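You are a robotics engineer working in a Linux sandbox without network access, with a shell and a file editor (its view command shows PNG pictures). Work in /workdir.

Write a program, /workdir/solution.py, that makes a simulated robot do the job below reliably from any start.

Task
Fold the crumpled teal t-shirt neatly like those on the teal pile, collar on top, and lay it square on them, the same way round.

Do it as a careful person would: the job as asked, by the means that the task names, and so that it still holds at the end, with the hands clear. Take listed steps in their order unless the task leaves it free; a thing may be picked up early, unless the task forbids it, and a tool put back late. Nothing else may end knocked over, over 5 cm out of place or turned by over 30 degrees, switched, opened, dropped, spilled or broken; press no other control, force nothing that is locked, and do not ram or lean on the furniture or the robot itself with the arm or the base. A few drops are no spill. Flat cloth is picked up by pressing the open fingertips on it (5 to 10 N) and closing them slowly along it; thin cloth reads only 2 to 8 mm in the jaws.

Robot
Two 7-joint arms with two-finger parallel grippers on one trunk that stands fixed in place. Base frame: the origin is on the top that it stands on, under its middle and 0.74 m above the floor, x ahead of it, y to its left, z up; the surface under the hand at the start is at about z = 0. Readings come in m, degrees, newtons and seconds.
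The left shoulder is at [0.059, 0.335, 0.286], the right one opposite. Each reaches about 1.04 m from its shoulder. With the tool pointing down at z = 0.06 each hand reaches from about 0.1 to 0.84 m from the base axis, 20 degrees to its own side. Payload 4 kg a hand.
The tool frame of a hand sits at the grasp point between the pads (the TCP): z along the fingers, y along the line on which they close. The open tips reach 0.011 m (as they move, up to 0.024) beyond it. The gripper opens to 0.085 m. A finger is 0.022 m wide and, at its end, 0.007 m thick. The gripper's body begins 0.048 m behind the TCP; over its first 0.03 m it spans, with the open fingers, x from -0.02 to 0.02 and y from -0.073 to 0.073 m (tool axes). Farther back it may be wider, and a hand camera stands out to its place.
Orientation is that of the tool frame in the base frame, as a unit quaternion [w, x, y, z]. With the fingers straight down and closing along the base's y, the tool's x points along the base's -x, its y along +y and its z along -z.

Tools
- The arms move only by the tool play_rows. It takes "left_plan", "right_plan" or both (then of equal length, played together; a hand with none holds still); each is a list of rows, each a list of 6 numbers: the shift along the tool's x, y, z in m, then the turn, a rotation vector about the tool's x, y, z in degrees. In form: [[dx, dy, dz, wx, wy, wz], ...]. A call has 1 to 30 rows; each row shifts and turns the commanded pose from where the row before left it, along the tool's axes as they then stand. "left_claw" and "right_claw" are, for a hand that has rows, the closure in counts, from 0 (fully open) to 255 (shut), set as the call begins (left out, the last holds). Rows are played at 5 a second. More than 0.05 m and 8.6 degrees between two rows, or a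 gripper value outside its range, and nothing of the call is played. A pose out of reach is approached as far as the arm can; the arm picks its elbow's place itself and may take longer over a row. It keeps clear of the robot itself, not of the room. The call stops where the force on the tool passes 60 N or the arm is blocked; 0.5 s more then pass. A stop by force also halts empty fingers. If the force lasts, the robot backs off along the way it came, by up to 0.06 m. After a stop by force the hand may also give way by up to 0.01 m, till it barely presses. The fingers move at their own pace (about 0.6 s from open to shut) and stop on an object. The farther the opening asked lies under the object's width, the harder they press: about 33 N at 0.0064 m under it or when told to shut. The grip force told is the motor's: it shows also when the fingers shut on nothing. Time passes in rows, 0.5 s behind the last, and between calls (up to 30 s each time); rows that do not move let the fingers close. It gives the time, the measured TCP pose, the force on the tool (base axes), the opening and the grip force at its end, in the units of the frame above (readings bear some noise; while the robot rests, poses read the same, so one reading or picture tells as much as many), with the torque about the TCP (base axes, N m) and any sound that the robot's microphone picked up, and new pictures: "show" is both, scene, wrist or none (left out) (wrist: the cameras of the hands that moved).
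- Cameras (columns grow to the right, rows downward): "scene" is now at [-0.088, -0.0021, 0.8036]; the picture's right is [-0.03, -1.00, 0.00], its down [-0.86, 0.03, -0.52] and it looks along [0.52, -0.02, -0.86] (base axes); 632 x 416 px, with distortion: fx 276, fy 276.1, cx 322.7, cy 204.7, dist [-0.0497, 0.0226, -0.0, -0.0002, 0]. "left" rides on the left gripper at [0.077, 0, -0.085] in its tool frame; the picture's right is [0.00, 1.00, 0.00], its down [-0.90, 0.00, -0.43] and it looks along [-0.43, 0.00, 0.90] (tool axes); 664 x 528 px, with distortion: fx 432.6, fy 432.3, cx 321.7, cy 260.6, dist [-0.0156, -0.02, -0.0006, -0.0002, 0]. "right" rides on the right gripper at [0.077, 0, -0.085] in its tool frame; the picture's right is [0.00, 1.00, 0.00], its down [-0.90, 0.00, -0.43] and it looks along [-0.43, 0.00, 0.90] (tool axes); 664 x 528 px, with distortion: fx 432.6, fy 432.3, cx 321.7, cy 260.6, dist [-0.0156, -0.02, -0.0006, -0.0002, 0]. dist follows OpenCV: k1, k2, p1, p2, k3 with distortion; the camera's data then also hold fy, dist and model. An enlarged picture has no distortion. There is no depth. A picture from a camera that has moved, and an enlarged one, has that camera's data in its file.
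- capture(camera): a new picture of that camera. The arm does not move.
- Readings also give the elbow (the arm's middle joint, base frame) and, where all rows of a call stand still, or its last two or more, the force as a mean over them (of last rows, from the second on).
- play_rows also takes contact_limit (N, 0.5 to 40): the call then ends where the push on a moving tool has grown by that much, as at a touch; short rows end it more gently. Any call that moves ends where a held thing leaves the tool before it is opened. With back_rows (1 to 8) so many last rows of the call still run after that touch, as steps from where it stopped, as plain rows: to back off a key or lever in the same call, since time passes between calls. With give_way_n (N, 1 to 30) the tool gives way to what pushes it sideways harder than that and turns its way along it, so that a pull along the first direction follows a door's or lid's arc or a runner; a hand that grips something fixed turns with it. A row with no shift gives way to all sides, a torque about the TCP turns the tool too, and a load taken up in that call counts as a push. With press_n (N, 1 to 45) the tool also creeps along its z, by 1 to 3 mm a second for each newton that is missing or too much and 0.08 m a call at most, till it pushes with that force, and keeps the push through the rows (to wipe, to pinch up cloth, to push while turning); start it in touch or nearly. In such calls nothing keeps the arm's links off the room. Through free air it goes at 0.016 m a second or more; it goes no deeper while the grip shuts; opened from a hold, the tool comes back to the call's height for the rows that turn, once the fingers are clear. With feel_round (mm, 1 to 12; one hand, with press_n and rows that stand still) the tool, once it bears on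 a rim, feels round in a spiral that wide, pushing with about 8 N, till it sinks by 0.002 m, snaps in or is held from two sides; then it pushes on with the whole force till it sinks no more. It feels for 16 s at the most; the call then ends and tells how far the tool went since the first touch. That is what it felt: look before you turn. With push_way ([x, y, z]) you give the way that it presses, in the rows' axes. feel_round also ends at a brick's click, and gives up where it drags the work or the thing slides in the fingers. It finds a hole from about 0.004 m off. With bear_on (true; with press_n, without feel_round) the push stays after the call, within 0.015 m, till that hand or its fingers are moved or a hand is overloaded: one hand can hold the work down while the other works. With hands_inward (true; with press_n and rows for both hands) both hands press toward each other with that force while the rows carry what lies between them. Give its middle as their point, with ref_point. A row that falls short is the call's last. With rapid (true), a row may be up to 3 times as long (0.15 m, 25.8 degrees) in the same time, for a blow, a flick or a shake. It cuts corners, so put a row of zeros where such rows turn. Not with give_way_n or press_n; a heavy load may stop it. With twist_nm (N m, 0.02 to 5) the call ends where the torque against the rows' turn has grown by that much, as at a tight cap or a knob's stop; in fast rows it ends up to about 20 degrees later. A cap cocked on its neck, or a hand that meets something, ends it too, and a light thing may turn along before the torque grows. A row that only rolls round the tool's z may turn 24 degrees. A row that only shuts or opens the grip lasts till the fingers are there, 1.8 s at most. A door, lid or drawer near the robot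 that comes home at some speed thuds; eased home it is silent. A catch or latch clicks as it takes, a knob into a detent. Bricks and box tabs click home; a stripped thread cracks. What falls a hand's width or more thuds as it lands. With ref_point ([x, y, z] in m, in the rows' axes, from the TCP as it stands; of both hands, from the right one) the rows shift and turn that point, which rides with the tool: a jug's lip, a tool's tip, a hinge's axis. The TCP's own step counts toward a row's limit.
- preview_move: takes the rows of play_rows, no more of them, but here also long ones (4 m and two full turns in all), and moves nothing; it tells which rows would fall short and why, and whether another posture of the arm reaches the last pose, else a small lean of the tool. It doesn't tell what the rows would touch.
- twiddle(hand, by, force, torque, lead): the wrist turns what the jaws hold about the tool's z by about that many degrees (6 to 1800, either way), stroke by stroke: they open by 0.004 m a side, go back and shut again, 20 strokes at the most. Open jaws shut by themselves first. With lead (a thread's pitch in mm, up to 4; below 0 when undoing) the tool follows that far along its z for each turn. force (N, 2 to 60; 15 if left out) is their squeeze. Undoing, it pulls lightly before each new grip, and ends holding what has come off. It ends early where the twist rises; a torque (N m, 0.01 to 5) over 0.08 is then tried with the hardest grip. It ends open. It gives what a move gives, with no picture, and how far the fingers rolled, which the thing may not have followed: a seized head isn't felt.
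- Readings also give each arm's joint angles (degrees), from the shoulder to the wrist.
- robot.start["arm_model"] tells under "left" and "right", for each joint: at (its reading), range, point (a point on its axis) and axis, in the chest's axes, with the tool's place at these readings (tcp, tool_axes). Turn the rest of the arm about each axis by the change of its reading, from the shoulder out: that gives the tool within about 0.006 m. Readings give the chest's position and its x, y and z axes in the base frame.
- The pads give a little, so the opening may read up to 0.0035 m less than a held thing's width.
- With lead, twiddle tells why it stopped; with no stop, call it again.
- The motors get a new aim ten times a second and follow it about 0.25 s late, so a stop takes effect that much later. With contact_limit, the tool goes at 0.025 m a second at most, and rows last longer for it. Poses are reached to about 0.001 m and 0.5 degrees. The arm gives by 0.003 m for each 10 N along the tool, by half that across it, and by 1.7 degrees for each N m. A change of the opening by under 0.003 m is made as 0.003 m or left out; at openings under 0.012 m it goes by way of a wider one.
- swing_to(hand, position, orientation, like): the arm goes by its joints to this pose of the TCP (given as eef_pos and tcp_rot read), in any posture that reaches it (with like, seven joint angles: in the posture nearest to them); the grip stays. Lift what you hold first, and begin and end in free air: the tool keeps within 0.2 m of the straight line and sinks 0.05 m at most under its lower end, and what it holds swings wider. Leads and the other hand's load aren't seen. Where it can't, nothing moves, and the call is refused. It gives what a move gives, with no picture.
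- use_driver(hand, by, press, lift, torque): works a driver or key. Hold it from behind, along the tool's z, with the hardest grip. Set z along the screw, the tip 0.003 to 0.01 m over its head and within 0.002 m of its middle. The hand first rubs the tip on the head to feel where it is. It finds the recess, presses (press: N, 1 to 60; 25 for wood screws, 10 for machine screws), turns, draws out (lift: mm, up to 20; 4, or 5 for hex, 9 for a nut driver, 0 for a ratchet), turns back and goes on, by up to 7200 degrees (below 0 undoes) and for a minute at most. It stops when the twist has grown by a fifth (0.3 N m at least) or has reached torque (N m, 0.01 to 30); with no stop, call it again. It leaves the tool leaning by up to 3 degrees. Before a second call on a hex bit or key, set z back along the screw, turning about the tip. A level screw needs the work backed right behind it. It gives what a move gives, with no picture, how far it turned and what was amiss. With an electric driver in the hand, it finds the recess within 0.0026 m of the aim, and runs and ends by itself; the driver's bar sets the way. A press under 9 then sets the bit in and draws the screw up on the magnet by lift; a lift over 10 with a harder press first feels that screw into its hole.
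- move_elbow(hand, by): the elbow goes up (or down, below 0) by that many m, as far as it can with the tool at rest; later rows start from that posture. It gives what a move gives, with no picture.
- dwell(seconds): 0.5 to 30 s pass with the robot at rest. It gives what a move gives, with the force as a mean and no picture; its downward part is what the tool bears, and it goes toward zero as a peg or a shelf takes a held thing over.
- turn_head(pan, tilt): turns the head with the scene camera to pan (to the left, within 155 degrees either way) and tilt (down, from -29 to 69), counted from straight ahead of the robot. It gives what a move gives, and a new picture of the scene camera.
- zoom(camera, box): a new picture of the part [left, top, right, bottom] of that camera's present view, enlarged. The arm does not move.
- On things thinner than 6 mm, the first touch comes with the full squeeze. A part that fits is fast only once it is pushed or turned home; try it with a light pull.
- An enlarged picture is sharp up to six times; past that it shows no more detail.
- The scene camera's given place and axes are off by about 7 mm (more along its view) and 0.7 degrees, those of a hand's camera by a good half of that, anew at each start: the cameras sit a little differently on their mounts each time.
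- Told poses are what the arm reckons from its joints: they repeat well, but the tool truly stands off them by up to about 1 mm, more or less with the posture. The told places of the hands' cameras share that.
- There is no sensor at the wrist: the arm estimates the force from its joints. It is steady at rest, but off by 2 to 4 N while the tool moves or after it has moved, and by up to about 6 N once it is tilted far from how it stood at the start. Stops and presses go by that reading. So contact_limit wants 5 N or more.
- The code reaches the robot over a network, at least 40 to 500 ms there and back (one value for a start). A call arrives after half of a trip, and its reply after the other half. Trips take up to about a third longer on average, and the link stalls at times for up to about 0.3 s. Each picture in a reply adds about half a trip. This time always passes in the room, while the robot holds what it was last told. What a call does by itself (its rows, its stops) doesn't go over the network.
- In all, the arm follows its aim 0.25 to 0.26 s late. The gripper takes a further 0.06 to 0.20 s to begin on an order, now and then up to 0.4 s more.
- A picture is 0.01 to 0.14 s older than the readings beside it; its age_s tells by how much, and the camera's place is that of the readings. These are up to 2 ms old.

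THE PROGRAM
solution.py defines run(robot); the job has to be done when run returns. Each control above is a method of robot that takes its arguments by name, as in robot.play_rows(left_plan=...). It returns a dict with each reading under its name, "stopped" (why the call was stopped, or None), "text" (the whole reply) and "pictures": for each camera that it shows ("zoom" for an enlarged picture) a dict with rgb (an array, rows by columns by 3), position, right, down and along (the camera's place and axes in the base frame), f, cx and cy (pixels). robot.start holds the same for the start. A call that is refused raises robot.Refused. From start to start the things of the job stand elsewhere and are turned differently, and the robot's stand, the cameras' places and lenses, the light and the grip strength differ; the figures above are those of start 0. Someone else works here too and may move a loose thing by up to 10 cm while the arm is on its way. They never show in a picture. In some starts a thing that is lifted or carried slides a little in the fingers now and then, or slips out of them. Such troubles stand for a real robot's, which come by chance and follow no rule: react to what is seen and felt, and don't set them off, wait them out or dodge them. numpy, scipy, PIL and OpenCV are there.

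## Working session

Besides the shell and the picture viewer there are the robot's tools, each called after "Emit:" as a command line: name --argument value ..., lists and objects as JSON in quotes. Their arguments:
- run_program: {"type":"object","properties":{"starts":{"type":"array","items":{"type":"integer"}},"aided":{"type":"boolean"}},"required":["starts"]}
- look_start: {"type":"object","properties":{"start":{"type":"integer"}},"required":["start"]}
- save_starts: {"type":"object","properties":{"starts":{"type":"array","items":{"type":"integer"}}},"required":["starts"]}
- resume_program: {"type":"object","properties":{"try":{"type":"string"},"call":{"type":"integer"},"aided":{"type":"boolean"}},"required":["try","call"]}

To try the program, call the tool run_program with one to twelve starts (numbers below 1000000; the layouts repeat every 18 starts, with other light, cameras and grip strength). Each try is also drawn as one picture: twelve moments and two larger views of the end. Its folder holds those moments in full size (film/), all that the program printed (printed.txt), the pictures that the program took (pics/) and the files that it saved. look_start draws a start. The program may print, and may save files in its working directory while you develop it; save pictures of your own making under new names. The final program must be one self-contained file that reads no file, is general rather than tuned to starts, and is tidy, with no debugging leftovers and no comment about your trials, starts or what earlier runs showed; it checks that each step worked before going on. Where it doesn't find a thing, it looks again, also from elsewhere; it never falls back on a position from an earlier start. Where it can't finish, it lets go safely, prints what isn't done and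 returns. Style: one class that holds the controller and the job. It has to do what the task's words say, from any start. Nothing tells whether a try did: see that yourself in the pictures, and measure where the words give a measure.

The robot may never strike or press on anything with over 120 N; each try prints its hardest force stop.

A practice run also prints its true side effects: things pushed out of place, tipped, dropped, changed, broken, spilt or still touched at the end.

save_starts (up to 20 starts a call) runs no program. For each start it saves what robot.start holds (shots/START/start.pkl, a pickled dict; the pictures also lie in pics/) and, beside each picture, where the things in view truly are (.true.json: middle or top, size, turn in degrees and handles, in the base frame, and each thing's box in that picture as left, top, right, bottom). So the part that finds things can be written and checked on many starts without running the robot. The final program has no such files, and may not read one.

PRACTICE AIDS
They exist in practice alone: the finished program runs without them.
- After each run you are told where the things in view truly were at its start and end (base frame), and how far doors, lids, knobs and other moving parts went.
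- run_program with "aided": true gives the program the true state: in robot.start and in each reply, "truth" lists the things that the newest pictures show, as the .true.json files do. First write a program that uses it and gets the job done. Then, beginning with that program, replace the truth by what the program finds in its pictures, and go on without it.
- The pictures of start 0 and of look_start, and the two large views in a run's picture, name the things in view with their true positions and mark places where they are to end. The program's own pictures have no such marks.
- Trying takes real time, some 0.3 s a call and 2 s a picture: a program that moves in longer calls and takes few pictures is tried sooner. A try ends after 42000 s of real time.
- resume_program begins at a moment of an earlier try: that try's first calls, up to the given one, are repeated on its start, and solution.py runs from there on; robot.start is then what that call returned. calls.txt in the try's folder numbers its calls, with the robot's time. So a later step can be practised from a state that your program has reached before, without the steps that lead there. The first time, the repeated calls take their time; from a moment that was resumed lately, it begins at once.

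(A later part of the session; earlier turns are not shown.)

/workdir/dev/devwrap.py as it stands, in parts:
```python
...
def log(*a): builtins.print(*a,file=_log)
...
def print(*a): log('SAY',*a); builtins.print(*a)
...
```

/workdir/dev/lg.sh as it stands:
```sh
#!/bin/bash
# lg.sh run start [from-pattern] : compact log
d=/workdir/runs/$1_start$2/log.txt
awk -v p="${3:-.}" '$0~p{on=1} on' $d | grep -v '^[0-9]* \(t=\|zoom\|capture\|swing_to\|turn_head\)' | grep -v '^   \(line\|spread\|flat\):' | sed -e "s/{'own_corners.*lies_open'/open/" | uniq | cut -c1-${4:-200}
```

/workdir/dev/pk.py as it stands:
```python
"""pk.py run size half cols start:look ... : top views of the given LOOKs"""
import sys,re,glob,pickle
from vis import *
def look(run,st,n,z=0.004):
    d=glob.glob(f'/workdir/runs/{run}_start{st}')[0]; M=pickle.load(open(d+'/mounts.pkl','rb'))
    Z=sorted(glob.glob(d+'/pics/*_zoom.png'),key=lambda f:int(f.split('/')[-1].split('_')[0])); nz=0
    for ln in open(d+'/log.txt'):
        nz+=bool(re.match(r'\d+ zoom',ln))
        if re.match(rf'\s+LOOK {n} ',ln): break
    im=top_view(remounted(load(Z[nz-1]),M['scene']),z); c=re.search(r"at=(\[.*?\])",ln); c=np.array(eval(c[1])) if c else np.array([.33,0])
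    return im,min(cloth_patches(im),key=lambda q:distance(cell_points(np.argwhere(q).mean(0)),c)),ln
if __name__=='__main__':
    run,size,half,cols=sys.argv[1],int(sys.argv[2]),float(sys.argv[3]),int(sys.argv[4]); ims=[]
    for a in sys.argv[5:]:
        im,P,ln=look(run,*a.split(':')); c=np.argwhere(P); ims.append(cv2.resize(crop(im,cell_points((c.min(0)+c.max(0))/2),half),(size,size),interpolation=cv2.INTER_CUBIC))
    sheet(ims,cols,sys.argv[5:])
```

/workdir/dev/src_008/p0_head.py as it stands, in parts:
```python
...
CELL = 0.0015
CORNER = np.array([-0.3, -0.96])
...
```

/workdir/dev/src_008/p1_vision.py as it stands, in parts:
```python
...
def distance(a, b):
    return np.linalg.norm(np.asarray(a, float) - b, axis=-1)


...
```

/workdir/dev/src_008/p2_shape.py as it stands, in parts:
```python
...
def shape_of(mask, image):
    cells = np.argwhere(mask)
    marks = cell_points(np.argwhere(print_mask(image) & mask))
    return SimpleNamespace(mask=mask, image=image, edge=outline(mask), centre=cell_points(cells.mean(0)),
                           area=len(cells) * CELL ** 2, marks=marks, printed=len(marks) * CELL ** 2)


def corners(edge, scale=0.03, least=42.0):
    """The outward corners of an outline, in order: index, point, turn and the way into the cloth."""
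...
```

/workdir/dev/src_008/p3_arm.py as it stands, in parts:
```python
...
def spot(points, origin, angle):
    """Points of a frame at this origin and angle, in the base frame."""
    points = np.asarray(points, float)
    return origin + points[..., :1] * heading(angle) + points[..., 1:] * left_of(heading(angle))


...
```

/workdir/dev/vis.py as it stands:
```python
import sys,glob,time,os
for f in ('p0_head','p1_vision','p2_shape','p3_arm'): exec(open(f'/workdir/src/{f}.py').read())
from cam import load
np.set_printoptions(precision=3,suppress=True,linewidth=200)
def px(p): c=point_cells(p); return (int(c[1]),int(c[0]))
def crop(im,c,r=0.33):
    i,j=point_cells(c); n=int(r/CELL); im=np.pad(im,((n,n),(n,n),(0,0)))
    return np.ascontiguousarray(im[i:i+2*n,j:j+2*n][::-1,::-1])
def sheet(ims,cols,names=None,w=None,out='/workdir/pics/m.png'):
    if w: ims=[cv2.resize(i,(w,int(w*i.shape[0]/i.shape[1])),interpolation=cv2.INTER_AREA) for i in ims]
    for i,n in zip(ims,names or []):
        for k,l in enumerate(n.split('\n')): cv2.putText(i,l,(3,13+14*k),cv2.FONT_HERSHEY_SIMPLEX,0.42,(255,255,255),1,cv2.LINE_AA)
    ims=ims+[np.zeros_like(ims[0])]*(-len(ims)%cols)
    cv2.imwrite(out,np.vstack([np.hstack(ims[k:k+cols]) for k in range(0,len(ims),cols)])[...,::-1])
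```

View /workdir/pics/m.png

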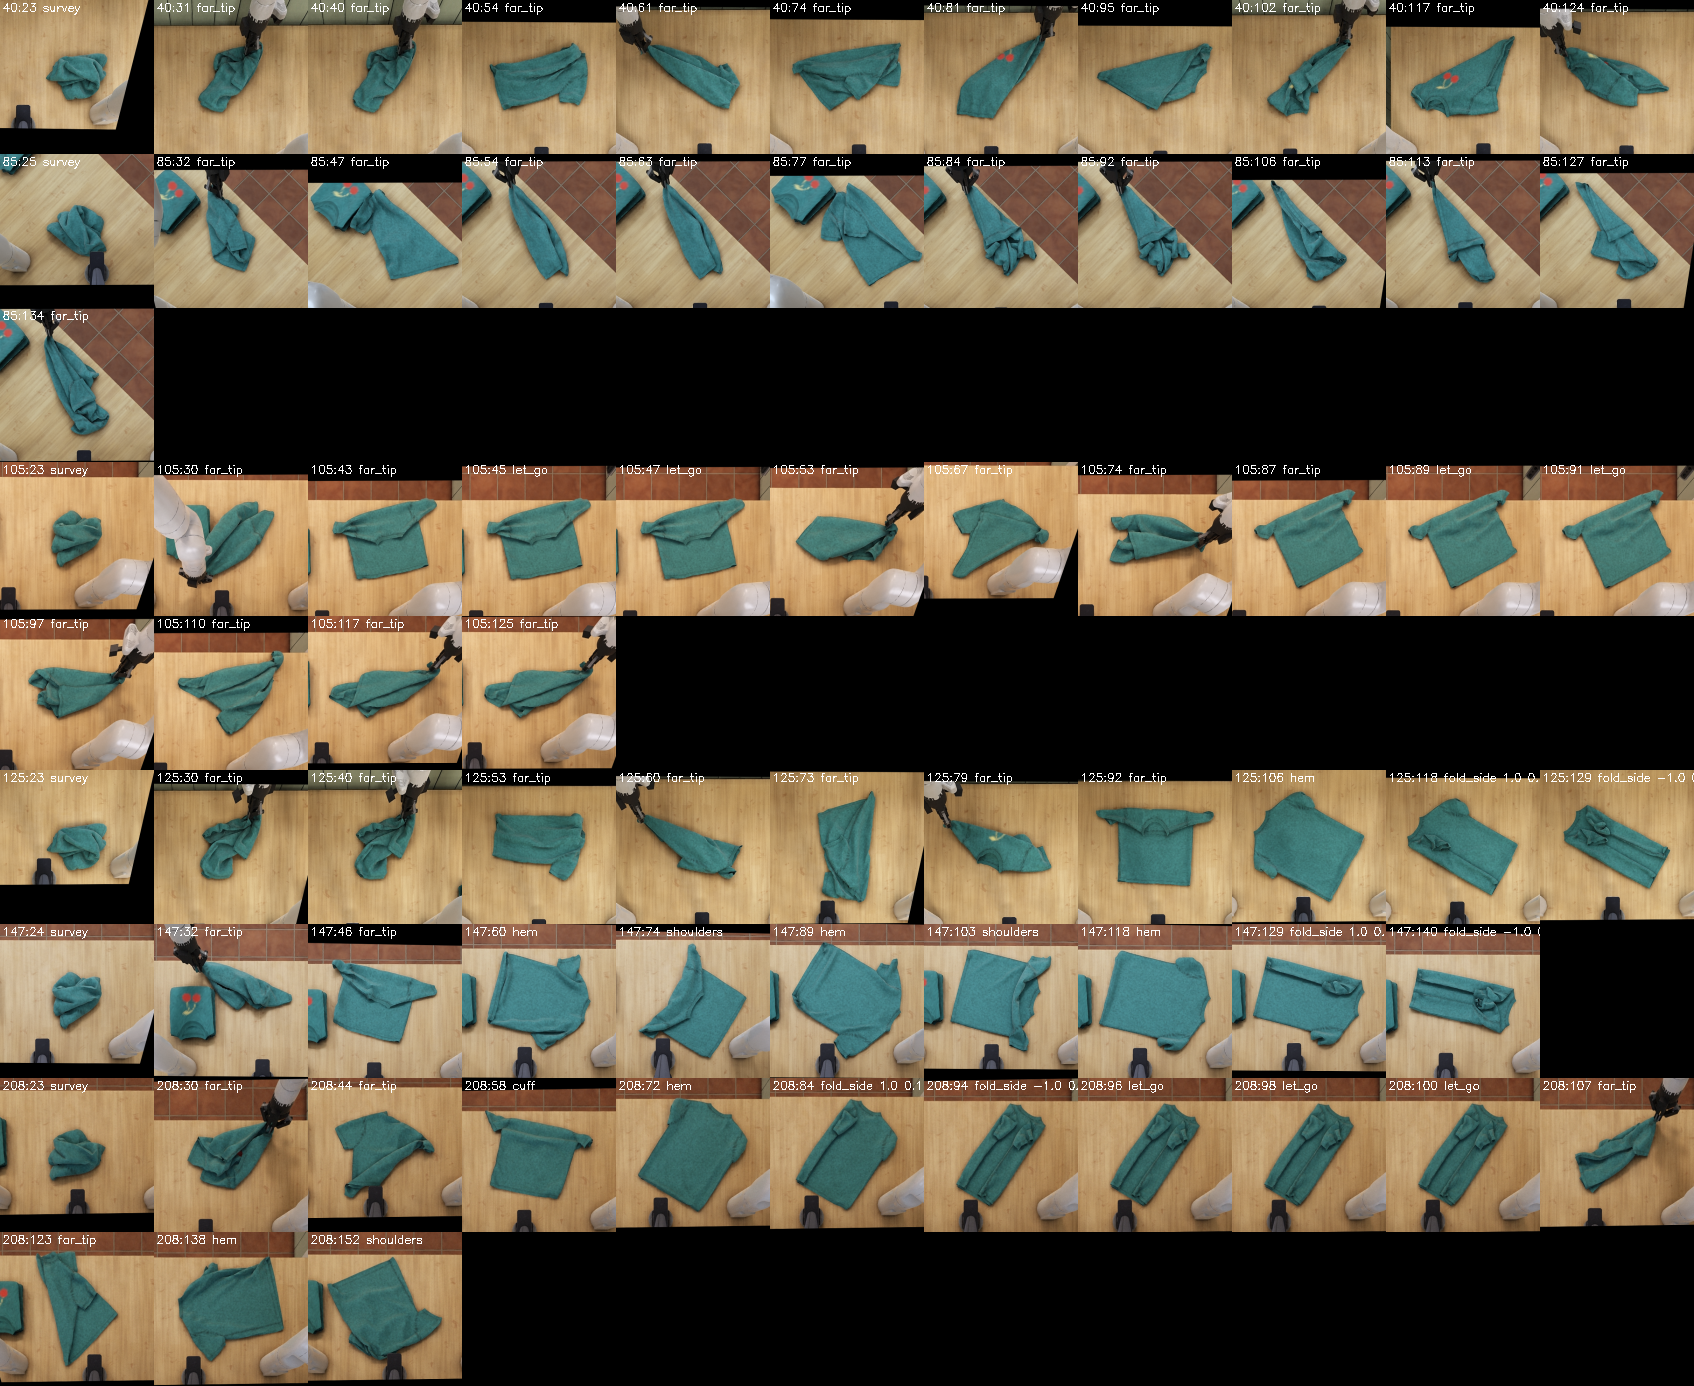

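```bash
cd /workdir/dev; cat > t_tip.py <<'E'
import sys,re
from pk import *
ims=[];names=[]
for a in sys.argv[2:]:
    st,n=a.split(':'); im,P,ln=look(sys.argv[1],st,n,0.012); S=shape_of(P,im)
    tips=sorted(corners(S.edge,least=25),key=lambda t:-distance(t.point,S.centre))[:4]
    L=open(f'/workdir/runs/{sys.argv[1]}_start{st}/log.txt').read(); L=L[L.index(ln):]
    g=[m for m in re.finditer(r'n=1 .*?([lr]): \[(.*?)\] \[(.*?)\].*o=([\d.]+)',L)][0]; p=np.array(g[2].split(),float)
    print(st,[(t.point.round(3).tolist(),round(distance(t.point,S.centre),3),round(t.turn)) for t in tips],g[1],p,g[3],g[4])
    im=im.copy()
    for k,t in enumerate(tips): cv2.circle(im,px(t.point),2,[(255,0,0),(255,255,0),(0,0,255),(255,255,255)][k],-1)
    cv2.circle(im,px(p[:2]),4,(255,0,255),1)
    ims.append(cv2.resize(crop(im,S.centre,.17),(400,400),interpolation=cv2.INTER_CUBIC)); names.append(a)
sheet(ims,4,names)
E
python3 t_tip.py 008 40:23 125:23 85:25 105:23 147:24 20:23 208:23 228:23; for s in 40 85 125; do ./lg.sh 008 $s LOOK | head -8; done
```

```text
40 [([0.208, -0.099], np.float64(0.14), 105), ([0.295, -0.354], np.float64(0.137), 68), ([0.119, -0.188], np.float64(0.114), 61), ([0.22, -0.349], np.float64(0.111), 66)] r [ 0.213 -0.116  0.001] -70.   1.  -2. 0.0037
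125 [([0.132, -0.015], np.float64(0.138), 106), ([0.227, -0.264], np.float64(0.136), 73), ([0.047, -0.106], np.float64(0.113), 60), ([0.154, -0.262], np.float64(0.11), 69)] r [ 0.135 -0.034  0.002] 108.   0.  -0. 0.004
85 [([0.1, -0.039], np.float64(0.14), 101), ([0.195, 0.211], np.float64(0.139), 88), ([0.075, 0.035], np.float64(0.116), 62), ([0.254, 0.161], np.float64(0.112), 65)] l [ 0.106 -0.021  0.003]  38. -10.  -7. 0.0035
105 [([0.185, -0.22], np.float64(0.14), 94), ([0.382, -0.383], np.float64(0.125), 64), ([0.319, -0.394], np.float64(0.114), 34), ([0.255, -0.186], np.float64(0.11), 60)] l [ 0.202 -0.225  0.002] -12.  -0.  -0. 0.0061
147 [([0.141, -0.093], np.float64(0.14), 93), ([0.354, -0.239], np.float64(0.129), 72), ([0.207, -0.05], np.float64(0.11), 55), ([0.283, -0.249], np.float64(0.11), 26)] l [ 0.159 -0.099  0.002] -6.  1. -1. 0.0071
20 [([0.122, 0.136], np.float64(0.139), 95), ([0.316, -0.037], np.float64(0.132), 82), ([0.243, -0.036], np.float64(0.112), 34), ([0.195, 0.172], np.float64(0.11), 51)] r [0.14  0.133 0.002] -13.   0.   0. 0.0063
208 [([0.137, 0.11], np.float64(0.139), 98), ([0.27, -0.113], np.float64(0.133), 82), ([0.203, -0.09], np.float64(0.113), 35), ([0.217, 0.124], np.float64(0.111), 57)] r [0.152 0.1   0.001] -28.   0.  -0. 0.006
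228 [([0.145, 0.132], np.float64(0.139), 94), ([0.229, -0.116], np.float64(0.135), 85), ([0.167, -0.079], np.float64(0.113), 35), ([0.224, 0.13], np.float64(0.111), 57)] r [0.158 0.121 0.002] -42.  -0.  -0. 0.0056
   LOOK 23 at=[0.222, -0.238] area=0.035 print=0.0000 open: 0.24, 'top_z': 0.073}
== draw_out
== take_far_tip
   LOOK 31 at=[0.444, -0.142] area=0.041 print=0.0000 open: 0.29, 'top_z': 0.07}
   LOOK 40 at=[0.444, -0.142] area=0.041 print=0.0000 open: 0.3, 'top_z': 0.07}
   front_faces_robot False
   LOOK 54 at=[0.388, -0.005] area=0.077 print=0.0000 open: 0.5, 'top_z': 0.064}
== draw_out
   LOOK 25 at=[0.185, 0.073] area=0.035 print=0.0000 open: 0.24, 'top_z': 0.073}
== draw_out
== take_far_tip
   LOOK 32 at=[0.422, 0.11] area=0.045 print=0.0000 open: 0.3, 'top_z': 0.059}
   front_faces_robot False
   LOOK 47 at=[0.382, 0.106] area=0.076 print=0.0000 open: 0.53, 'top_z': 0.051}
== draw_out
== take_far_tip
   LOOK 23 at=[0.151, -0.152] area=0.034 print=0.0000 open: 0.24, 'top_z': 0.073}
== draw_out
== take_far_tip
   LOOK 30 at=[0.428, -0.127] area=0.043 print=0.0000 open: 0.3, 'top_z': 0.063}
   LOOK 40 at=[0.427, -0.129] area=0.044 print=0.0000 open: 0.31, 'top_z': 0.063}
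   front_faces_robot False
   LOOK 53 at=[0.431, -0.009] area=0.081 print=0.0000 open: 0.54, 'top_z': 0.056}
== draw_out
```

View /workdir/pics/m.png

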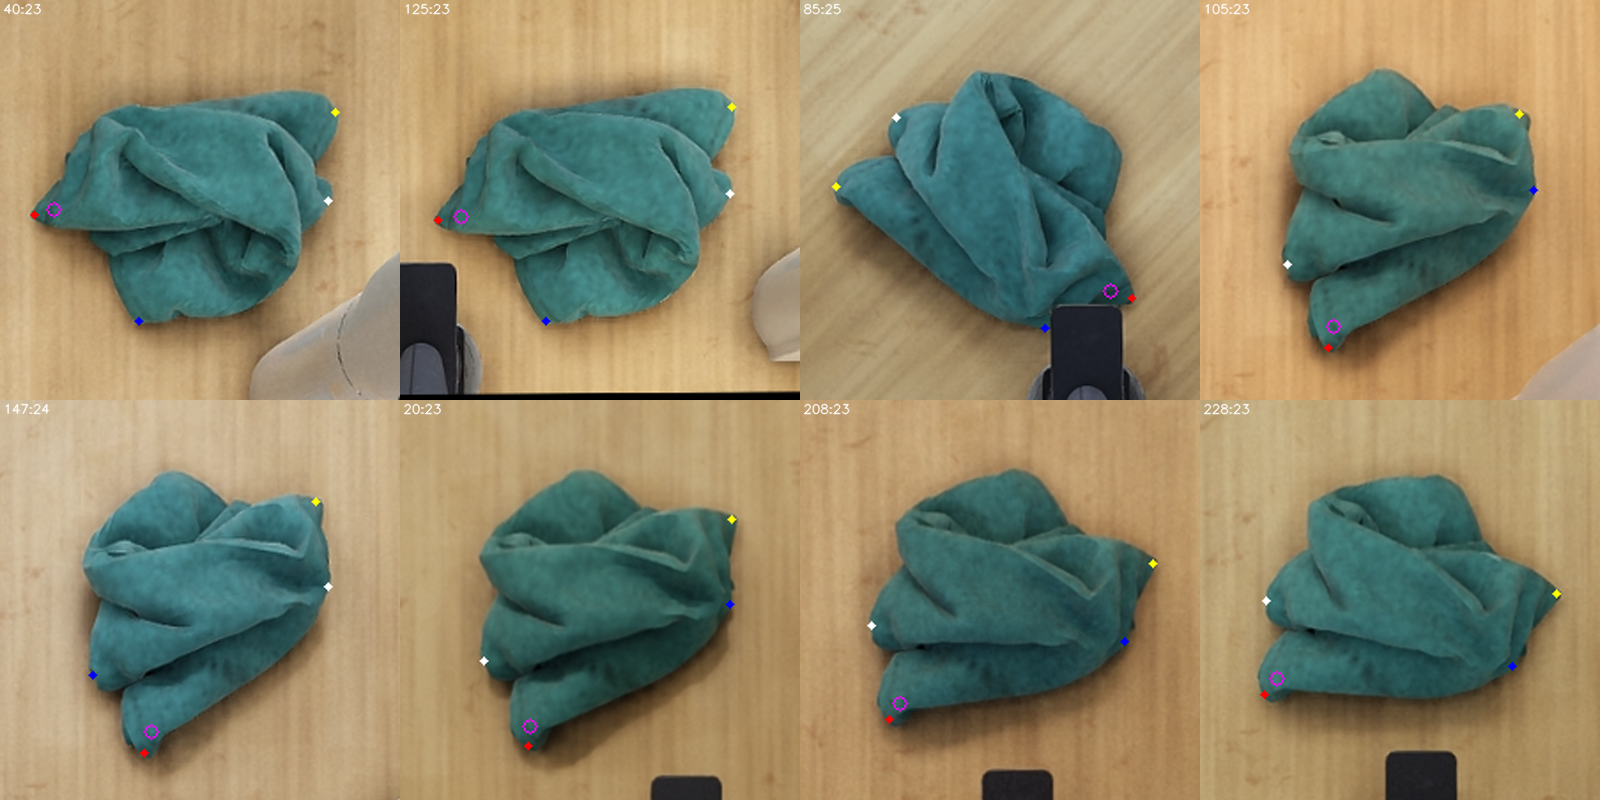

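```bash
cd /workdir/dev; python3 pk.py 008 340 .3 5 40:31 40:54 40:74 40:95 40:117 85:32 85:47 85:77 85:106 85:127 125:30 125:53 125:73 127:141 208:123; grep -h 'LOOK \(31\|54\|74\|95\|117\) ' ../runs/008_start40/log.txt | cut -c1-220;  grep -h 'LOOK \(32\|47\|77\|106\|127\) ' ../runs/008_start85/log.txt | cut -c1-220; grep -h ' n=1 ' ../runs/008_start40/log.txt | cut -c1-100 | head -20
```

```text
   LOOK 31 at=[0.444, -0.142] area=0.041 print=0.0000 {'own_corners': [[0.329, -0.047], [0.346, -0.008], [0.412, -0.147], [0.477, -0.091]], 'neck': [0.545, -0.234], 'lies_open': 0.29, 'top_z': 0.07}
   LOOK 54 at=[0.388, -0.005] area=0.077 print=0.0000 {'own_corners': [[0.265, 0.163], [0.371, 0.188], [0.399, -0.132], [0.289, -0.164]], 'neck': [0.498, -0.153], 'lies_open': 0.5, 'top_z': 0.064}
   LOOK 74 at=[0.404, 0.038] area=0.081 print=0.0000 {'own_corners': [[0.397, 0.272], [0.286, 0.138], [0.357, -0.172], [0.293, -0.007]], 'neck': [0.482, -0.154], 'lies_open': 0.55, 'top_z': 0.033}
   LOOK 95 at=[0.412, -0.002] area=0.072 print=0.0000 {'own_corners': [[0.406, 0.267], [0.274, 0.017], [0.475, -0.193], [0.318, 0.051]], 'neck': [0.391, -0.162], 'lies_open': 0.49, 'top_z': 0.036}
   LOOK 117 at=[0.347, 0.071] area=0.078 print=0.0010 {'own_corners': [[0.548, -0.128], [0.27, -0.047], [0.263, 0.268], [0.234, -0.054]], 'neck': [0.24, 0.196], 'lies_open': 0.53, 'top_z': 0.034}
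   LOOK 32 at=[0.422, 0.11] area=0.045 print=0.0000 {'own_corners': [[0.267, 0.039], [0.301, 0.032], [0.503, 0.069], [0.356, 0.052]], 'neck': [0.57, 0.121], 'lies_open': 0.3, 'top_z': 0.059}
   LOOK 47 at=[0.382, 0.106] area=0.076 print=0.0000 {'own_corners': [[0.29, -0.129], [0.227, 0.148], [0.446, 0.32], [0.332, 0.149]], 'neck': [0.553, 0.201], 'lies_open': 0.53, 'top_z': 0.051}
   LOOK 77 at=[0.379, 0.1] area=0.094 print=0.0000 {'own_corners': [[0.182, 0.064], [0.274, -0.123], [0.388, 0.194], [0.381, 0.287]], 'neck': [0.562, 0.157], 'lies_open': 0.62, 'top_z': 0.038}
   LOOK 106 at=[0.376, 0.045] area=0.048 print=0.0000 {'own_corners': [[0.584, 0.178], [0.405, 0.051], [0.226, 0.029], [0.351, -0.014]], 'neck': [0.28, -0.092], 'lies_open': 0.34, 'top_z': 0.049}
   LOOK 127 at=[0.352, 0.03] area=0.056 print=0.0000 {'own_corners': [[0.572, 0.168], [0.373, 0.075], [0.206, 0.013], [0.285, 0.13]], 'neck': [0.229, -0.113], 'lies_open': 0.38, 'top_z': 0.035}
27 t=70.7 w=370 n=1  r: [ 0.213 -0.116  0.001] [-70.   1.  -2.] F[-2.  0.  6.] o=0.0037 e[ 0.18 -0.1
35 t=91.6 w=1214 n=1  l: [ 0.356 -0.028  0.005] [ 2.  0. -1.] F[-1. -3. 14.] o=0.0055 e[0.26 0.13 0.
36 t=94.0 w=1332 n=1  l: [ 0.356 -0.028  0.007] [ 2.  0. -1.] F[-0.  1.  0.] o=0.0331 e[0.26 0.13 0.
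44 t=112.1 w=1946 n=1  l: [ 0.309 -0.101  0.005] [-77.   1.  -0.] F[ 2.  0. 13.] o=0.0037 e[0.26 0.1
49 t=126.7 w=2401 n=1  l: [0.418 0.203 0.011] [-127.   -0.   -0.] F[-2. -1.  1.] o=0.0345 e[0.32 0.3
58 t=142.5 w=2535 n=1  l: [0.275 0.152 0.002] [-21.   1.  -0.] F[-1. -1. 18.] o=0.0037 e[0.24 0.21 0
65 t=164.3 w=3096 n=1  r: [ 0.26  -0.092  0.002] [-51.   0.   0.] F[ 1.  2. 16.] o=0.0023 e[ 0.22 -0
70 t=178.1 w=3534 n=1  l: [0.404 0.263 0.012] [26. -0.  1.] F[-0. -2.  1.] o=0.0347 e[0.3  0.31 0.63
78 t=196.0 w=3828 n=1  r: [ 0.426 -0.158  0.003] [-77.   1.   0.] F[ 2.  1. 11.] o=0.006 e[ 0.29 -0.
85 t=213.4 w=4359 n=1  l: [0.245 0.131 0.002] [44.  1. -1.] F[ 1. -1. 12.] o=0.0021 e[0.23 0.19 0.64
90 t=228.0 w=4705 n=1  l: [0.399 0.275 0.011] [19. -0.  0.] F[ 0. -1.  1.] o=0.0352 e[0.29 0.31 0.64
99 t=246.8 w=4858 n=1  r: [0.412 0.252 0.002] [-81.  -0.   3.] F[-1. -2.  5.] o=0.0037 e[0.25 0.   0
106 t=263.6 w=5374 n=1  l: [0.305 0.077 0.005] [-2.  1. -1.] F[-0. -3. 17.] o=0.0037 e[0.25 0.19 0.6
111 t=277.1 w=5795 n=1  l: [0.312 0.29  0.012] [-11.  -4.   0.] F[-0. -0.  1.] o=0.0352 e[0.27 0.34 
121 t=299.5 w=6050 n=1  l: [0.308 0.292 0.003] [-76.  -1.   4.] F[-2.  1. 21.] o=0.0071 e[0.28 0.3  
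```

View /workdir/pics/m.png

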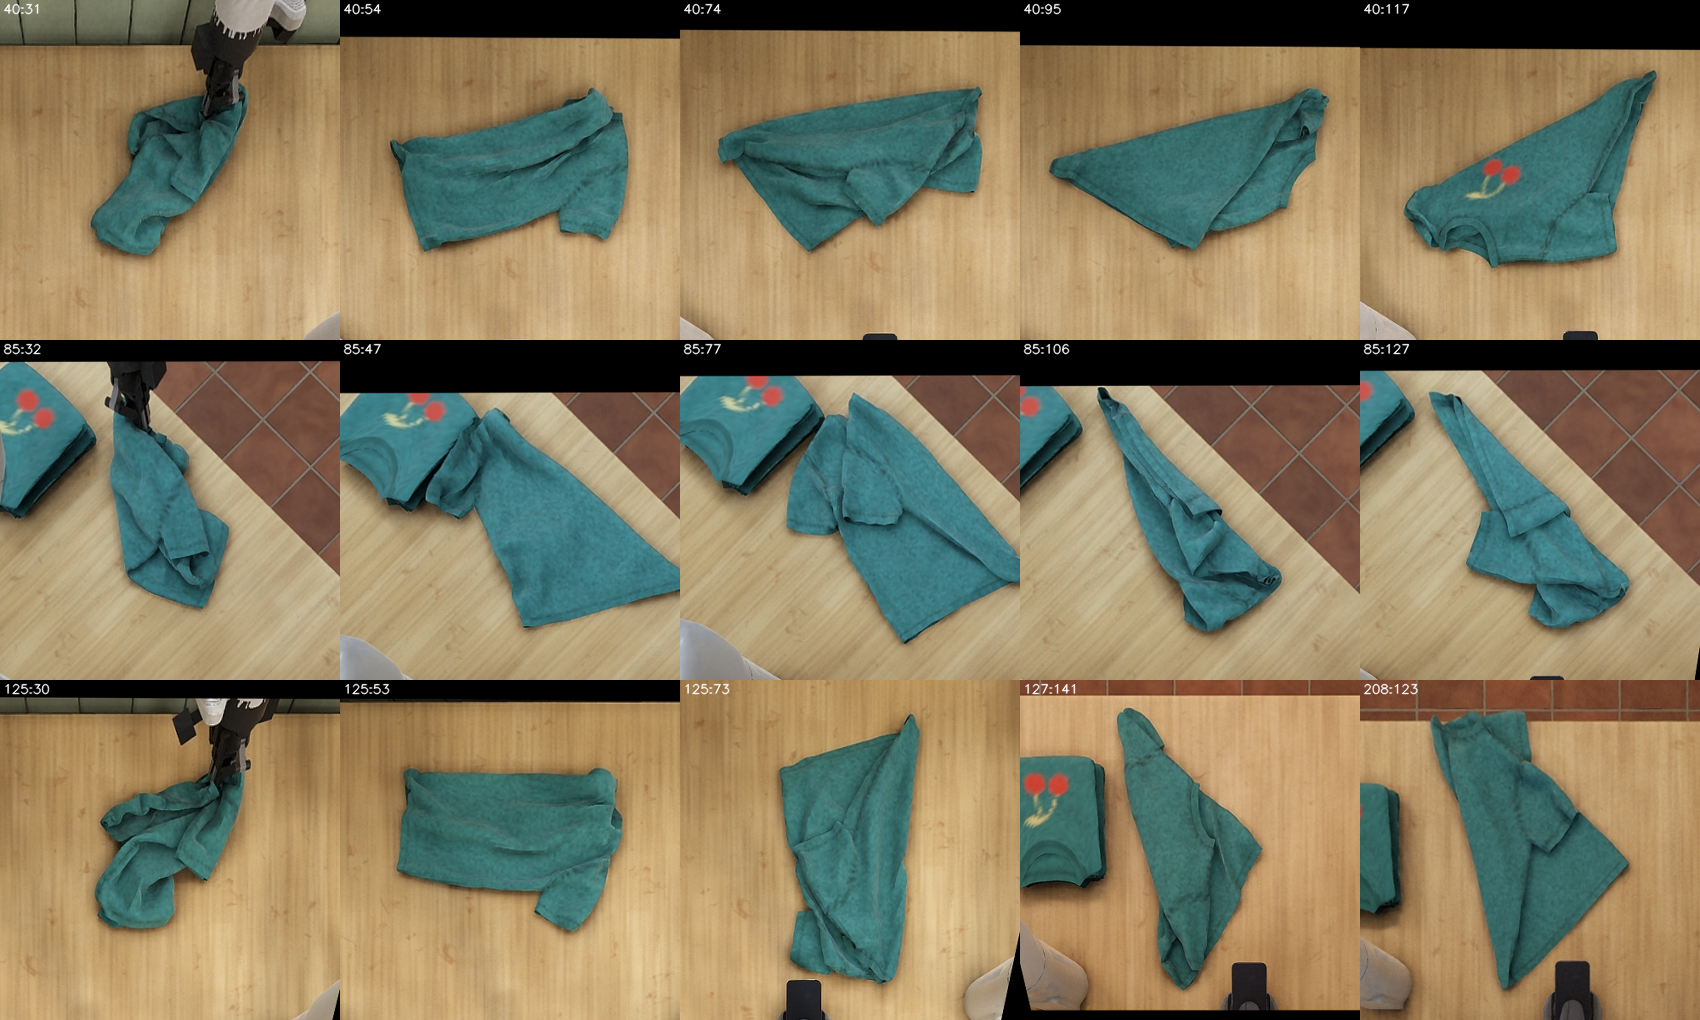

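```bash
cd /workdir/dev; for s in 60 127; do echo "## $s"; head -1 ../runs/008_start$s/log.txt;  awk '/== fold_hem/{on=1} on' ../runs/008_start$s/log.txt | grep -v 'swing\|zoom' | sed -e 's/ e\[[^]]*\] j\[[^]]*\]//g' -e "s/{'own_corners.*lies_open'/open/" | head -24 | cut -c1-190; done; echo; ./lg.sh 008 105 'LOOK 43' | head -8;  ./lg.sh 008 208 'LOOK 94' | head -6; for s in 60 147; do grep FRAME ../runs/008_start$s/log.txt | cut -c1-190; done
```

```text
## 60
{'hem': (0.028, 0.009, 25), 'side': (0.036, 0.013, 30, 0.7), 'up': (0.036, 0.012, 35), 'carry': (0.045, 0.008, 20)}
== fold_hem
123 t=297.6 w=4496 n=30  l: [ 0.21  -0.133  0.119] [-170.    0.    0.] F[0. 1. 0.] o=0.036 r: [ 0.28  -0.232  0.12 ] [-12.  -9.   4.] F[-2. -3.  0.] o=0.0356
124 t=299.2 w=4498 n=5  l: [ 0.107 -0.183  0.083] [151.   0.   1.] F[ 0. -0.  1.] o=0.036 r: [ 0.223 -0.241  0.085] [-24. -11.   5.] F[-0. -1.  2.] o=0.0356
126 t=301.1 w=4519 n=4  l: [ 0.108 -0.184  0.004] [152.   0.   1.] F[ 1.  2. 16.] o=0.0372 r: [ 0.223 -0.239  0.005] [-22. -17.   8.] F[-3.  0. 14.] o=0.0364
127 t=302.3 w=4548 n=1  l: [ 0.109 -0.185  0.005] [152.   0.   0.] F[ 2.  4. 21.] o=0.0 r: [ 0.224 -0.239  0.006] [-22. -16.   7.] F[-2.  2. 17.] o=0.0036
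SAY Starting this step again: a hand has no cloth
== let_go
128 t=304.9 w=4613 n=1  l: [ 0.108 -0.185  0.007] [152.   0.   0.] F[ 0. -1.  0.] o=0.0496 r: [ 0.224 -0.239  0.007] [-23. -16.   7.] F[-3. -1.  1.] o=0.0496
129 t=306.8 w=4631 n=3  l: [ 0.106 -0.184  0.118] [152.   0.   0.] F[ 0. -1.  1.] o=0.0496 r: [ 0.223 -0.241  0.12 ] [-23. -17.   7.] F[-2. -2.  1.] o=0.0496
130 t=311.2 w=4640 n=18  l: [0.368 0.351 0.332] [-100.    0.    0.] F[ 1. -1.  0.] o=0.0496 r: [ 0.37 -0.35  0.33] [-23.   0.  -0.] F[-2. -0. -1.] o=0.0496
   LOOK 132 at=[0.257, -0.045] area=0.076 print=0.0000 open: 0.52, 'top_z': 0.036}
   FRAME o=[ 0.158 -0.225] a=61.2 L=0.423 W=0.188 neck=0.006 res=2.5 left=[92. 94. 94. 90. 89.] right=[91. 94. 93. 91. 89.] out=[2, 3] drop=[20. 13.]
== fold_hem
133 t=317.6 w=4657 n=19  l: [ 0.11  -0.186  0.085] [151.   0.   0.] F[-1.  1. -0.] o=0.0356 r: [ 0.224 -0.239  0.086] [-24. -10.   5.] F[-2. -2.  1.] o=0.0356
135 t=319.5 w=4674 n=4  l: [ 0.11  -0.187  0.004] [151.   0.   0.] F[ 0.  2. 16.] o=0.0364 r: [ 0.223 -0.238  0.005] [-22. -16.   7.] F[-4. -1. 17.] o=0.036
136 t=320.7 w=4719 n=1  l: [ 0.111 -0.187  0.005] [151.   0.   0.] F[ 2.  3. 16.] o=0.0036 r: [ 0.225 -0.238  0.005] [-23. -16.   7.] F[-1. -0. 15.] o=0.004
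137 t=325.9 w=4931 n=22  l: [0.279 0.124 0.015] [146.  -5. -17.] F[ 1. -1.  1.] o=0.0036 r: [0.384 0.054 0.017] [-29. -16. -30.] F[-2. -1.  2.] o=0.0036
138 t=327.6 w=4997 n=1  l: [0.278 0.123 0.015] [146.  -4. -17.] F[ 1. -0.  0.] o=0.0296 r: [0.384 0.054 0.017] [-29. -16. -30.] F[-2. -1.  1.] o=0.0296
139 t=329.8 w=5036 n=4  l: [0.288 0.14  0.118] [163.  -3. -13.] F[ 1. -0.  0.] o=0.0296 r: [0.394 0.072 0.119] [-29.  -6. -12.] F[-2.  0.  2.] o=0.0296
140 t=333.4 w=5044 n=14  l: [0.37 0.35 0.33] [-100.    0.   -0.] F[ 0.  0. -0.] o=0.0296 r: [ 0.369 -0.349  0.329] [-29.   0.  -0.] F[-2.  1. -1.] o=0.0296
   LOOK 144 at=[0.309, 0.042] area=0.042 print=0.0000 open: 0.29, 'top_z': 0.038}
   FRAME o=[ 0.258 -0.056] a=61.3 L=0.231 W=0.195 neck=0.012 res=2.7 left=[97. 96. 97. 98. 97.] right=[96. 97. 98. 96. 88.] out=[1, 1] drop=[16. 14.]
== put_on_pile
145 t=342.4 w=5069 n=7  l: [0.286 0.585 0.344] [-92.  -1. -17.] F[ 0. -1.  0.] o=0.0852
## 127
{'hem': (0.028, 0.009, 25), 'side': (0.03, 0.008, 30, 0.7), 'up': (0.036, 0.012, 35), 'carry': (0.045, 0.008, 20)}
== fold_hem
84 t=217.5 w=2947 n=30  l: [ 0.229 -0.111  0.12 ] [-173.   -0.    0.] F[-2. -0.  0.] o=0.0357 r: [ 0.28  -0.234  0.119] [-18.  -5.   3.] F[-0.  0.  1.] o=0.0357
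85 t=219.2 w=2950 n=5  l: [ 0.137 -0.164  0.086] [149.  -0.   0.] F[ 0. -1.  0.] o=0.0357 r: [ 0.248 -0.229  0.085] [-31.  -6.   4.] F[-0. -0.  0.] o=0.0357
87 t=221.3 w=2966 n=4  l: [ 0.137 -0.164  0.003] [149.   0.   0.] F[-1.  2. 10.] o=0.0361 r: [ 0.249 -0.228  0.003] [-24. -10.   5.] F[-2.  4. 12.] o=0.0363
88 t=222.6 w=3003 n=1  l: [ 0.138 -0.164  0.004] [149.  -0.   0.] F[-1.  2. 11.] o=0.0037 r: [ 0.25  -0.228  0.005] [-24. -10.   5.] F[ 0.  2. 19.] o=0.0039
89 t=227.4 w=3180 n=20  l: [0.328 0.155 0.016] [149.   0. -22.] F[-2.  1. -1.] o=0.0037 r: [0.437 0.085 0.015] [-31. -12. -20.] F[-0.  1.  1.] o=0.0037
90 t=228.7 w=3236 n=1  l: [0.328 0.155 0.016] [149.   0. -22.] F[-2.  1. -1.] o=0.0297 r: [0.437 0.085 0.015] [-31. -12. -20.] F[-0.  2. -0.] o=0.0297
91 t=230.5 w=3297 n=5  l: [0.339 0.171 0.12 ] [161.   1.  -5.] F[ 0.  1. -1.] o=0.0297 r: [0.447 0.103 0.118] [-31.  -8. -12.] F[-0.  0.  1.] o=0.0297
92 t=234.8 w=3307 n=14  l: [0.37  0.35  0.331] [-100.   -0.    0.] F[-1. -0. -2.] o=0.0297 r: [ 0.37 -0.35  0.33] [-31.   0.  -0.] F[-0.  0.  0.] o=0.0297
   LOOK 96 at=[0.347, 0.058] area=0.041 print=0.0000 open: 0.29, 'top_z': 0.044}
   FRAME o=[ 0.301 -0.033] a=62.5 L=0.216 W=0.203 neck=0.014 res=3.6 left=[100. 101. 102. 102. 100.] right=[ 99. 101. 102. 100. 102.] out=[1, 1] drop=[17. 20.]
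   fold_on False
== draw_out
97 t=245.1 w=3332 n=14  r: [0.235 0.022 0.07 ] [14. -0. -0.] F[-0.  0.  0.] o=0.0449
99 t=247.2 w=3361 n=4  r: [0.235 0.021 0.002] [14.  0. -0.] F[-2. -3. 14.] o=0.046
100 t=249.1 w=3443 n=1  r: [0.237 0.022 0.004] [14.  0. -0.] F[-1. -3. 20.] o=0.0076
101 t=256.5 w=3733 n=30  r: [ 0.46  -0.234  0.053] [15. -0. -0.] F[-1.  0.  0.] o=0.0069
102 t=257.6 w=3773 n=1  r: [ 0.475 -0.261  0.025] [14. -0. -0.] F[-1.  0. -1.] o=0.0069
== take_far_tip
   LOOK 103 at=[0.435, -0.158] area=0.036 print=0.0000 open: 0.25, 'top_z': 0.065}
104 t=262.2 w=3949 n=15  l: [ 0.324 -0.13   0.07 ] [-122.    0.    0.] F[-0.  0.  0.] o=0.0336
106 t=264.3 w=4034 n=4  l: [ 0.327 -0.132  0.005] [-122.    1.   -1.] F[-1.  0. 10.] o=0.0345
107 t=266.2 w=4122 n=1  l: [ 0.328 -0.134  0.006] [-122.    1.   -1.] F[ 2. -2. 11.] o=0.0
SAY Starting this step again: a hand has no cloth

   LOOK 43 at=[0.4, -0.279] area=0.095 print=0.0000 open: 0.64, 'top_z': 0.032}
== spread_by_hem
   no plan [ 0.038  0.025  0.037  0.025  0.024  0.    -0.009 -0.009 -0.002  0.024  0.033  0.038  0.025  0.024  0.038] l[   0.47   -0.27    0.46 -150.     18.    -31.18] far=0.031 r[  0.23  -0.41   0.4
SAY Starting this step again: the hands cannot reach the cloth there
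== let_go
   LOOK 45 at=[0.4, -0.279] area=0.095 print=0.0000 open: 0.64, 'top_z': 0.032}
== spread_by_hem
   no plan [ 0.037  0.025  0.037  0.025  0.024  0.    -0.009 -0.009 -0.     0.024  0.033  0.037  0.026  0.024  0.037] l[   0.47   -0.27    0.46 -150.     18.    -31.18] far=0.031 r[  0.23  -0.41   0.4
   LOOK 94 at=[0.289, -0.126] area=0.079 print=0.0000 open: 0.55, 'top_z': 0.031}
   FRAME o=[ 0.114 -0.007] a=-34.3 L=0.439 W=0.189 neck=0.000 res=3.1 left=[87. 95. 95. 93. 90.] right=[90. 95. 93. 88. 91.] out=[4, 3] drop=[21. 15.]
== fold_hem
   not clear 0.0 r.trunk=-0.004@17/45[ 0.09 -0.07  0.06 54.66  3.19  2.74] r.space=-0.080@38/45[  0.38  -0.27   0.04  55.66 -22.13  29.65]
   not clear 0.0 r.trunk=-0.004@17/46[ 0.09 -0.07  0.06 54.66  3.19  2.74] r.space=-0.047@42/46[ 0.41 -0.29  0.05 52.66 -8.55 20.92]
   not clear -0.008 r.trunk=-0.004@17/45[ 0.09 -0.07  0.06 54.66  3.19  2.74] r.space=-0.080@38/45[  0.38  -0.27   0.04  55.66 -22.13  29.65]
   FRAME o=[0.109 0.033] a=29.5 L=0.430 W=0.310 neck=0.004 res=2.9 left=[156. 155. 155. 193. 185.] right=[155. 155. 155. 192. 159.] out=[40, 40] drop=[18. 17.]
   FRAME o=[0.111 0.031] a=32.0 L=0.412 W=0.318 neck=0.002 res=2.7 left=[158. 159. 159. 195. 152.] right=[158. 159. 159. 200. 132.] out=[39, 49] drop=[16. 19.]
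   FRAME o=[ 0.165 -0.212] a=61.6 L=0.425 W=0.320 neck=0.004 res=2.9 left=[156. 160. 159. 194. 168.] right=[159. 160. 160. 208. 170.] out=[36, 49] drop=[17. 16.]
   FRAME o=[ 0.182 -0.23 ] a=61.1 L=0.432 W=0.250 neck=0.042 res=2.6 left=[124. 126. 127. 126. 126.] right=[125. 125. 126. 178. 152.] out=[2, 52] drop=[20. 13.]
   FRAME o=[ 0.16  -0.223] a=61.5 L=0.433 W=0.183 neck=0.006 res=2.5 left=[90. 91. 92. 91. 89.] right=[90. 91. 90. 89. 90.] out=[2, 2] drop=[18. 15.]
   FRAME o=[ 0.158 -0.225] a=61.2 L=0.423 W=0.188 neck=0.006 res=2.5 left=[92. 94. 94. 90. 89.] right=[91. 94. 93. 91. 89.] out=[2, 3] drop=[20. 13.]
   FRAME o=[ 0.258 -0.056] a=61.3 L=0.231 W=0.195 neck=0.012 res=2.7 left=[97. 96. 97. 98. 97.] right=[96. 97. 98. 96. 88.] out=[1, 1] drop=[16. 14.]
   FRAME o=[0.355 0.127] a=-104.5 L=0.410 W=0.309 neck=-0.002 res=7.5 left=[154. 154. 151. 214. 114.] right=[155. 155. 158. 177. 103.] out=[69, 52] drop=[19. 24.]
   FRAME o=[0.411 0.092] a=-121.9 L=0.439 W=0.312 neck=0.014 res=6.8 left=[151. 156. 156. 247. 171.] right=[142. 157. 158. 218. 196.] out=[91, 73] drop=[21. 18.]
   FRAME o=[0.358 0.133] a=-103.5 L=0.433 W=0.327 neck=0.006 res=3.0 left=[166. 163. 163. 204. 181.] right=[164. 164. 162. 202. 174.] out=[43, 38] drop=[17. 18.]
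   FRAME o=[0.343 0.144] a=-104.6 L=0.437 W=0.265 neck=0.036 res=2.5 left=[130. 133. 131. 131. 132.] right=[133. 132. 132. 176. 154.] out=[1, 46] drop=[17. 18.]
   FRAME o=[0.374 0.136] a=-102.7 L=0.434 W=0.184 neck=-0.010 res=3.3 left=[88. 93. 93. 93. 93.] right=[ 89.  92.  94.  90. 100.] out=[1, 12] drop=[12. 25.]
```

```bash
cd /workdir/dev; python3 pk.py 008 340 .24 5 60:72 60:86 60:122 60:132 60:144 127:83 127:96 20:92 20:105 167:92 167:103 187:96 187:108 228:78 228:92
```

```text
(no output)
```

View /workdir/pics/m.png

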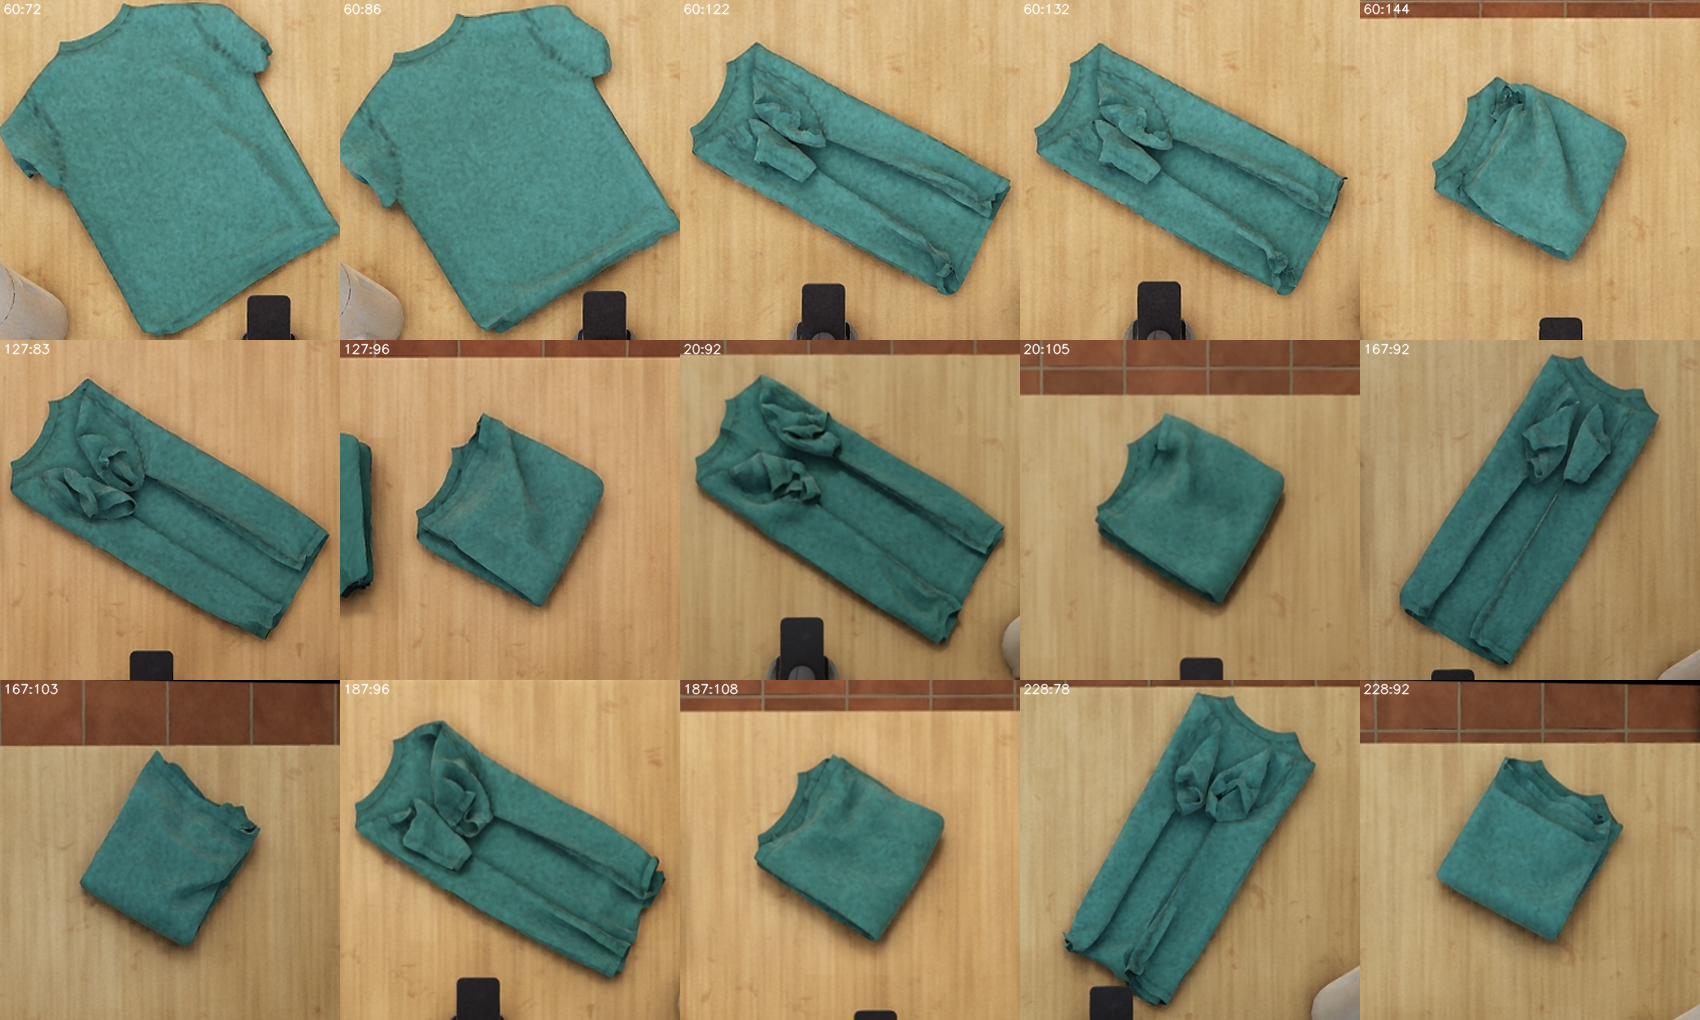

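```bash
cd /workdir/dev; cat > slv.py <<'E'
import sys,re
from pk import *
run=sys.argv[1]; ims=[];names=[]
for st in sys.argv[2:]:
    L=open(f'/workdir/runs/{run}_start{st}/log.txt').read()
    i=L.index('== fold_side 1'); j=L.rindex('   LOOK',0,i); looks=re.findall(r"LOOK (\d+) .*?'top_z': ([\d.]+).*\n   FRAME o=\[(.*?)\] a=([-\d.]+)",L[j:])[:3]
    o=np.array(looks[0][2].split(),float); a=float(looks[0][3])
    for n,z,_,_ in looks:
        im,P,ln=look(run,st,n,0.008); u,v=np.meshgrid(np.linspace(.45,.18,162),np.linspace(.25,-.25,300),indexing='ij')
        c=((spot(np.stack([u,v],-1),o,a)-CORNER)/CELL).astype(np.float32); r=cv2.remap(im,c[...,1],c[...,0],cv2.INTER_CUBIC)
        r=np.clip(r.astype(float)*1.35-15,0,255).astype(np.uint8); ims.append(r); names.append(f'{st}:{n} z={z}')
sheet(ims,6,names)
E
python3 slv.py 008 20 60 125 127 147 167 187 208 228
```

```text
(no output)
```

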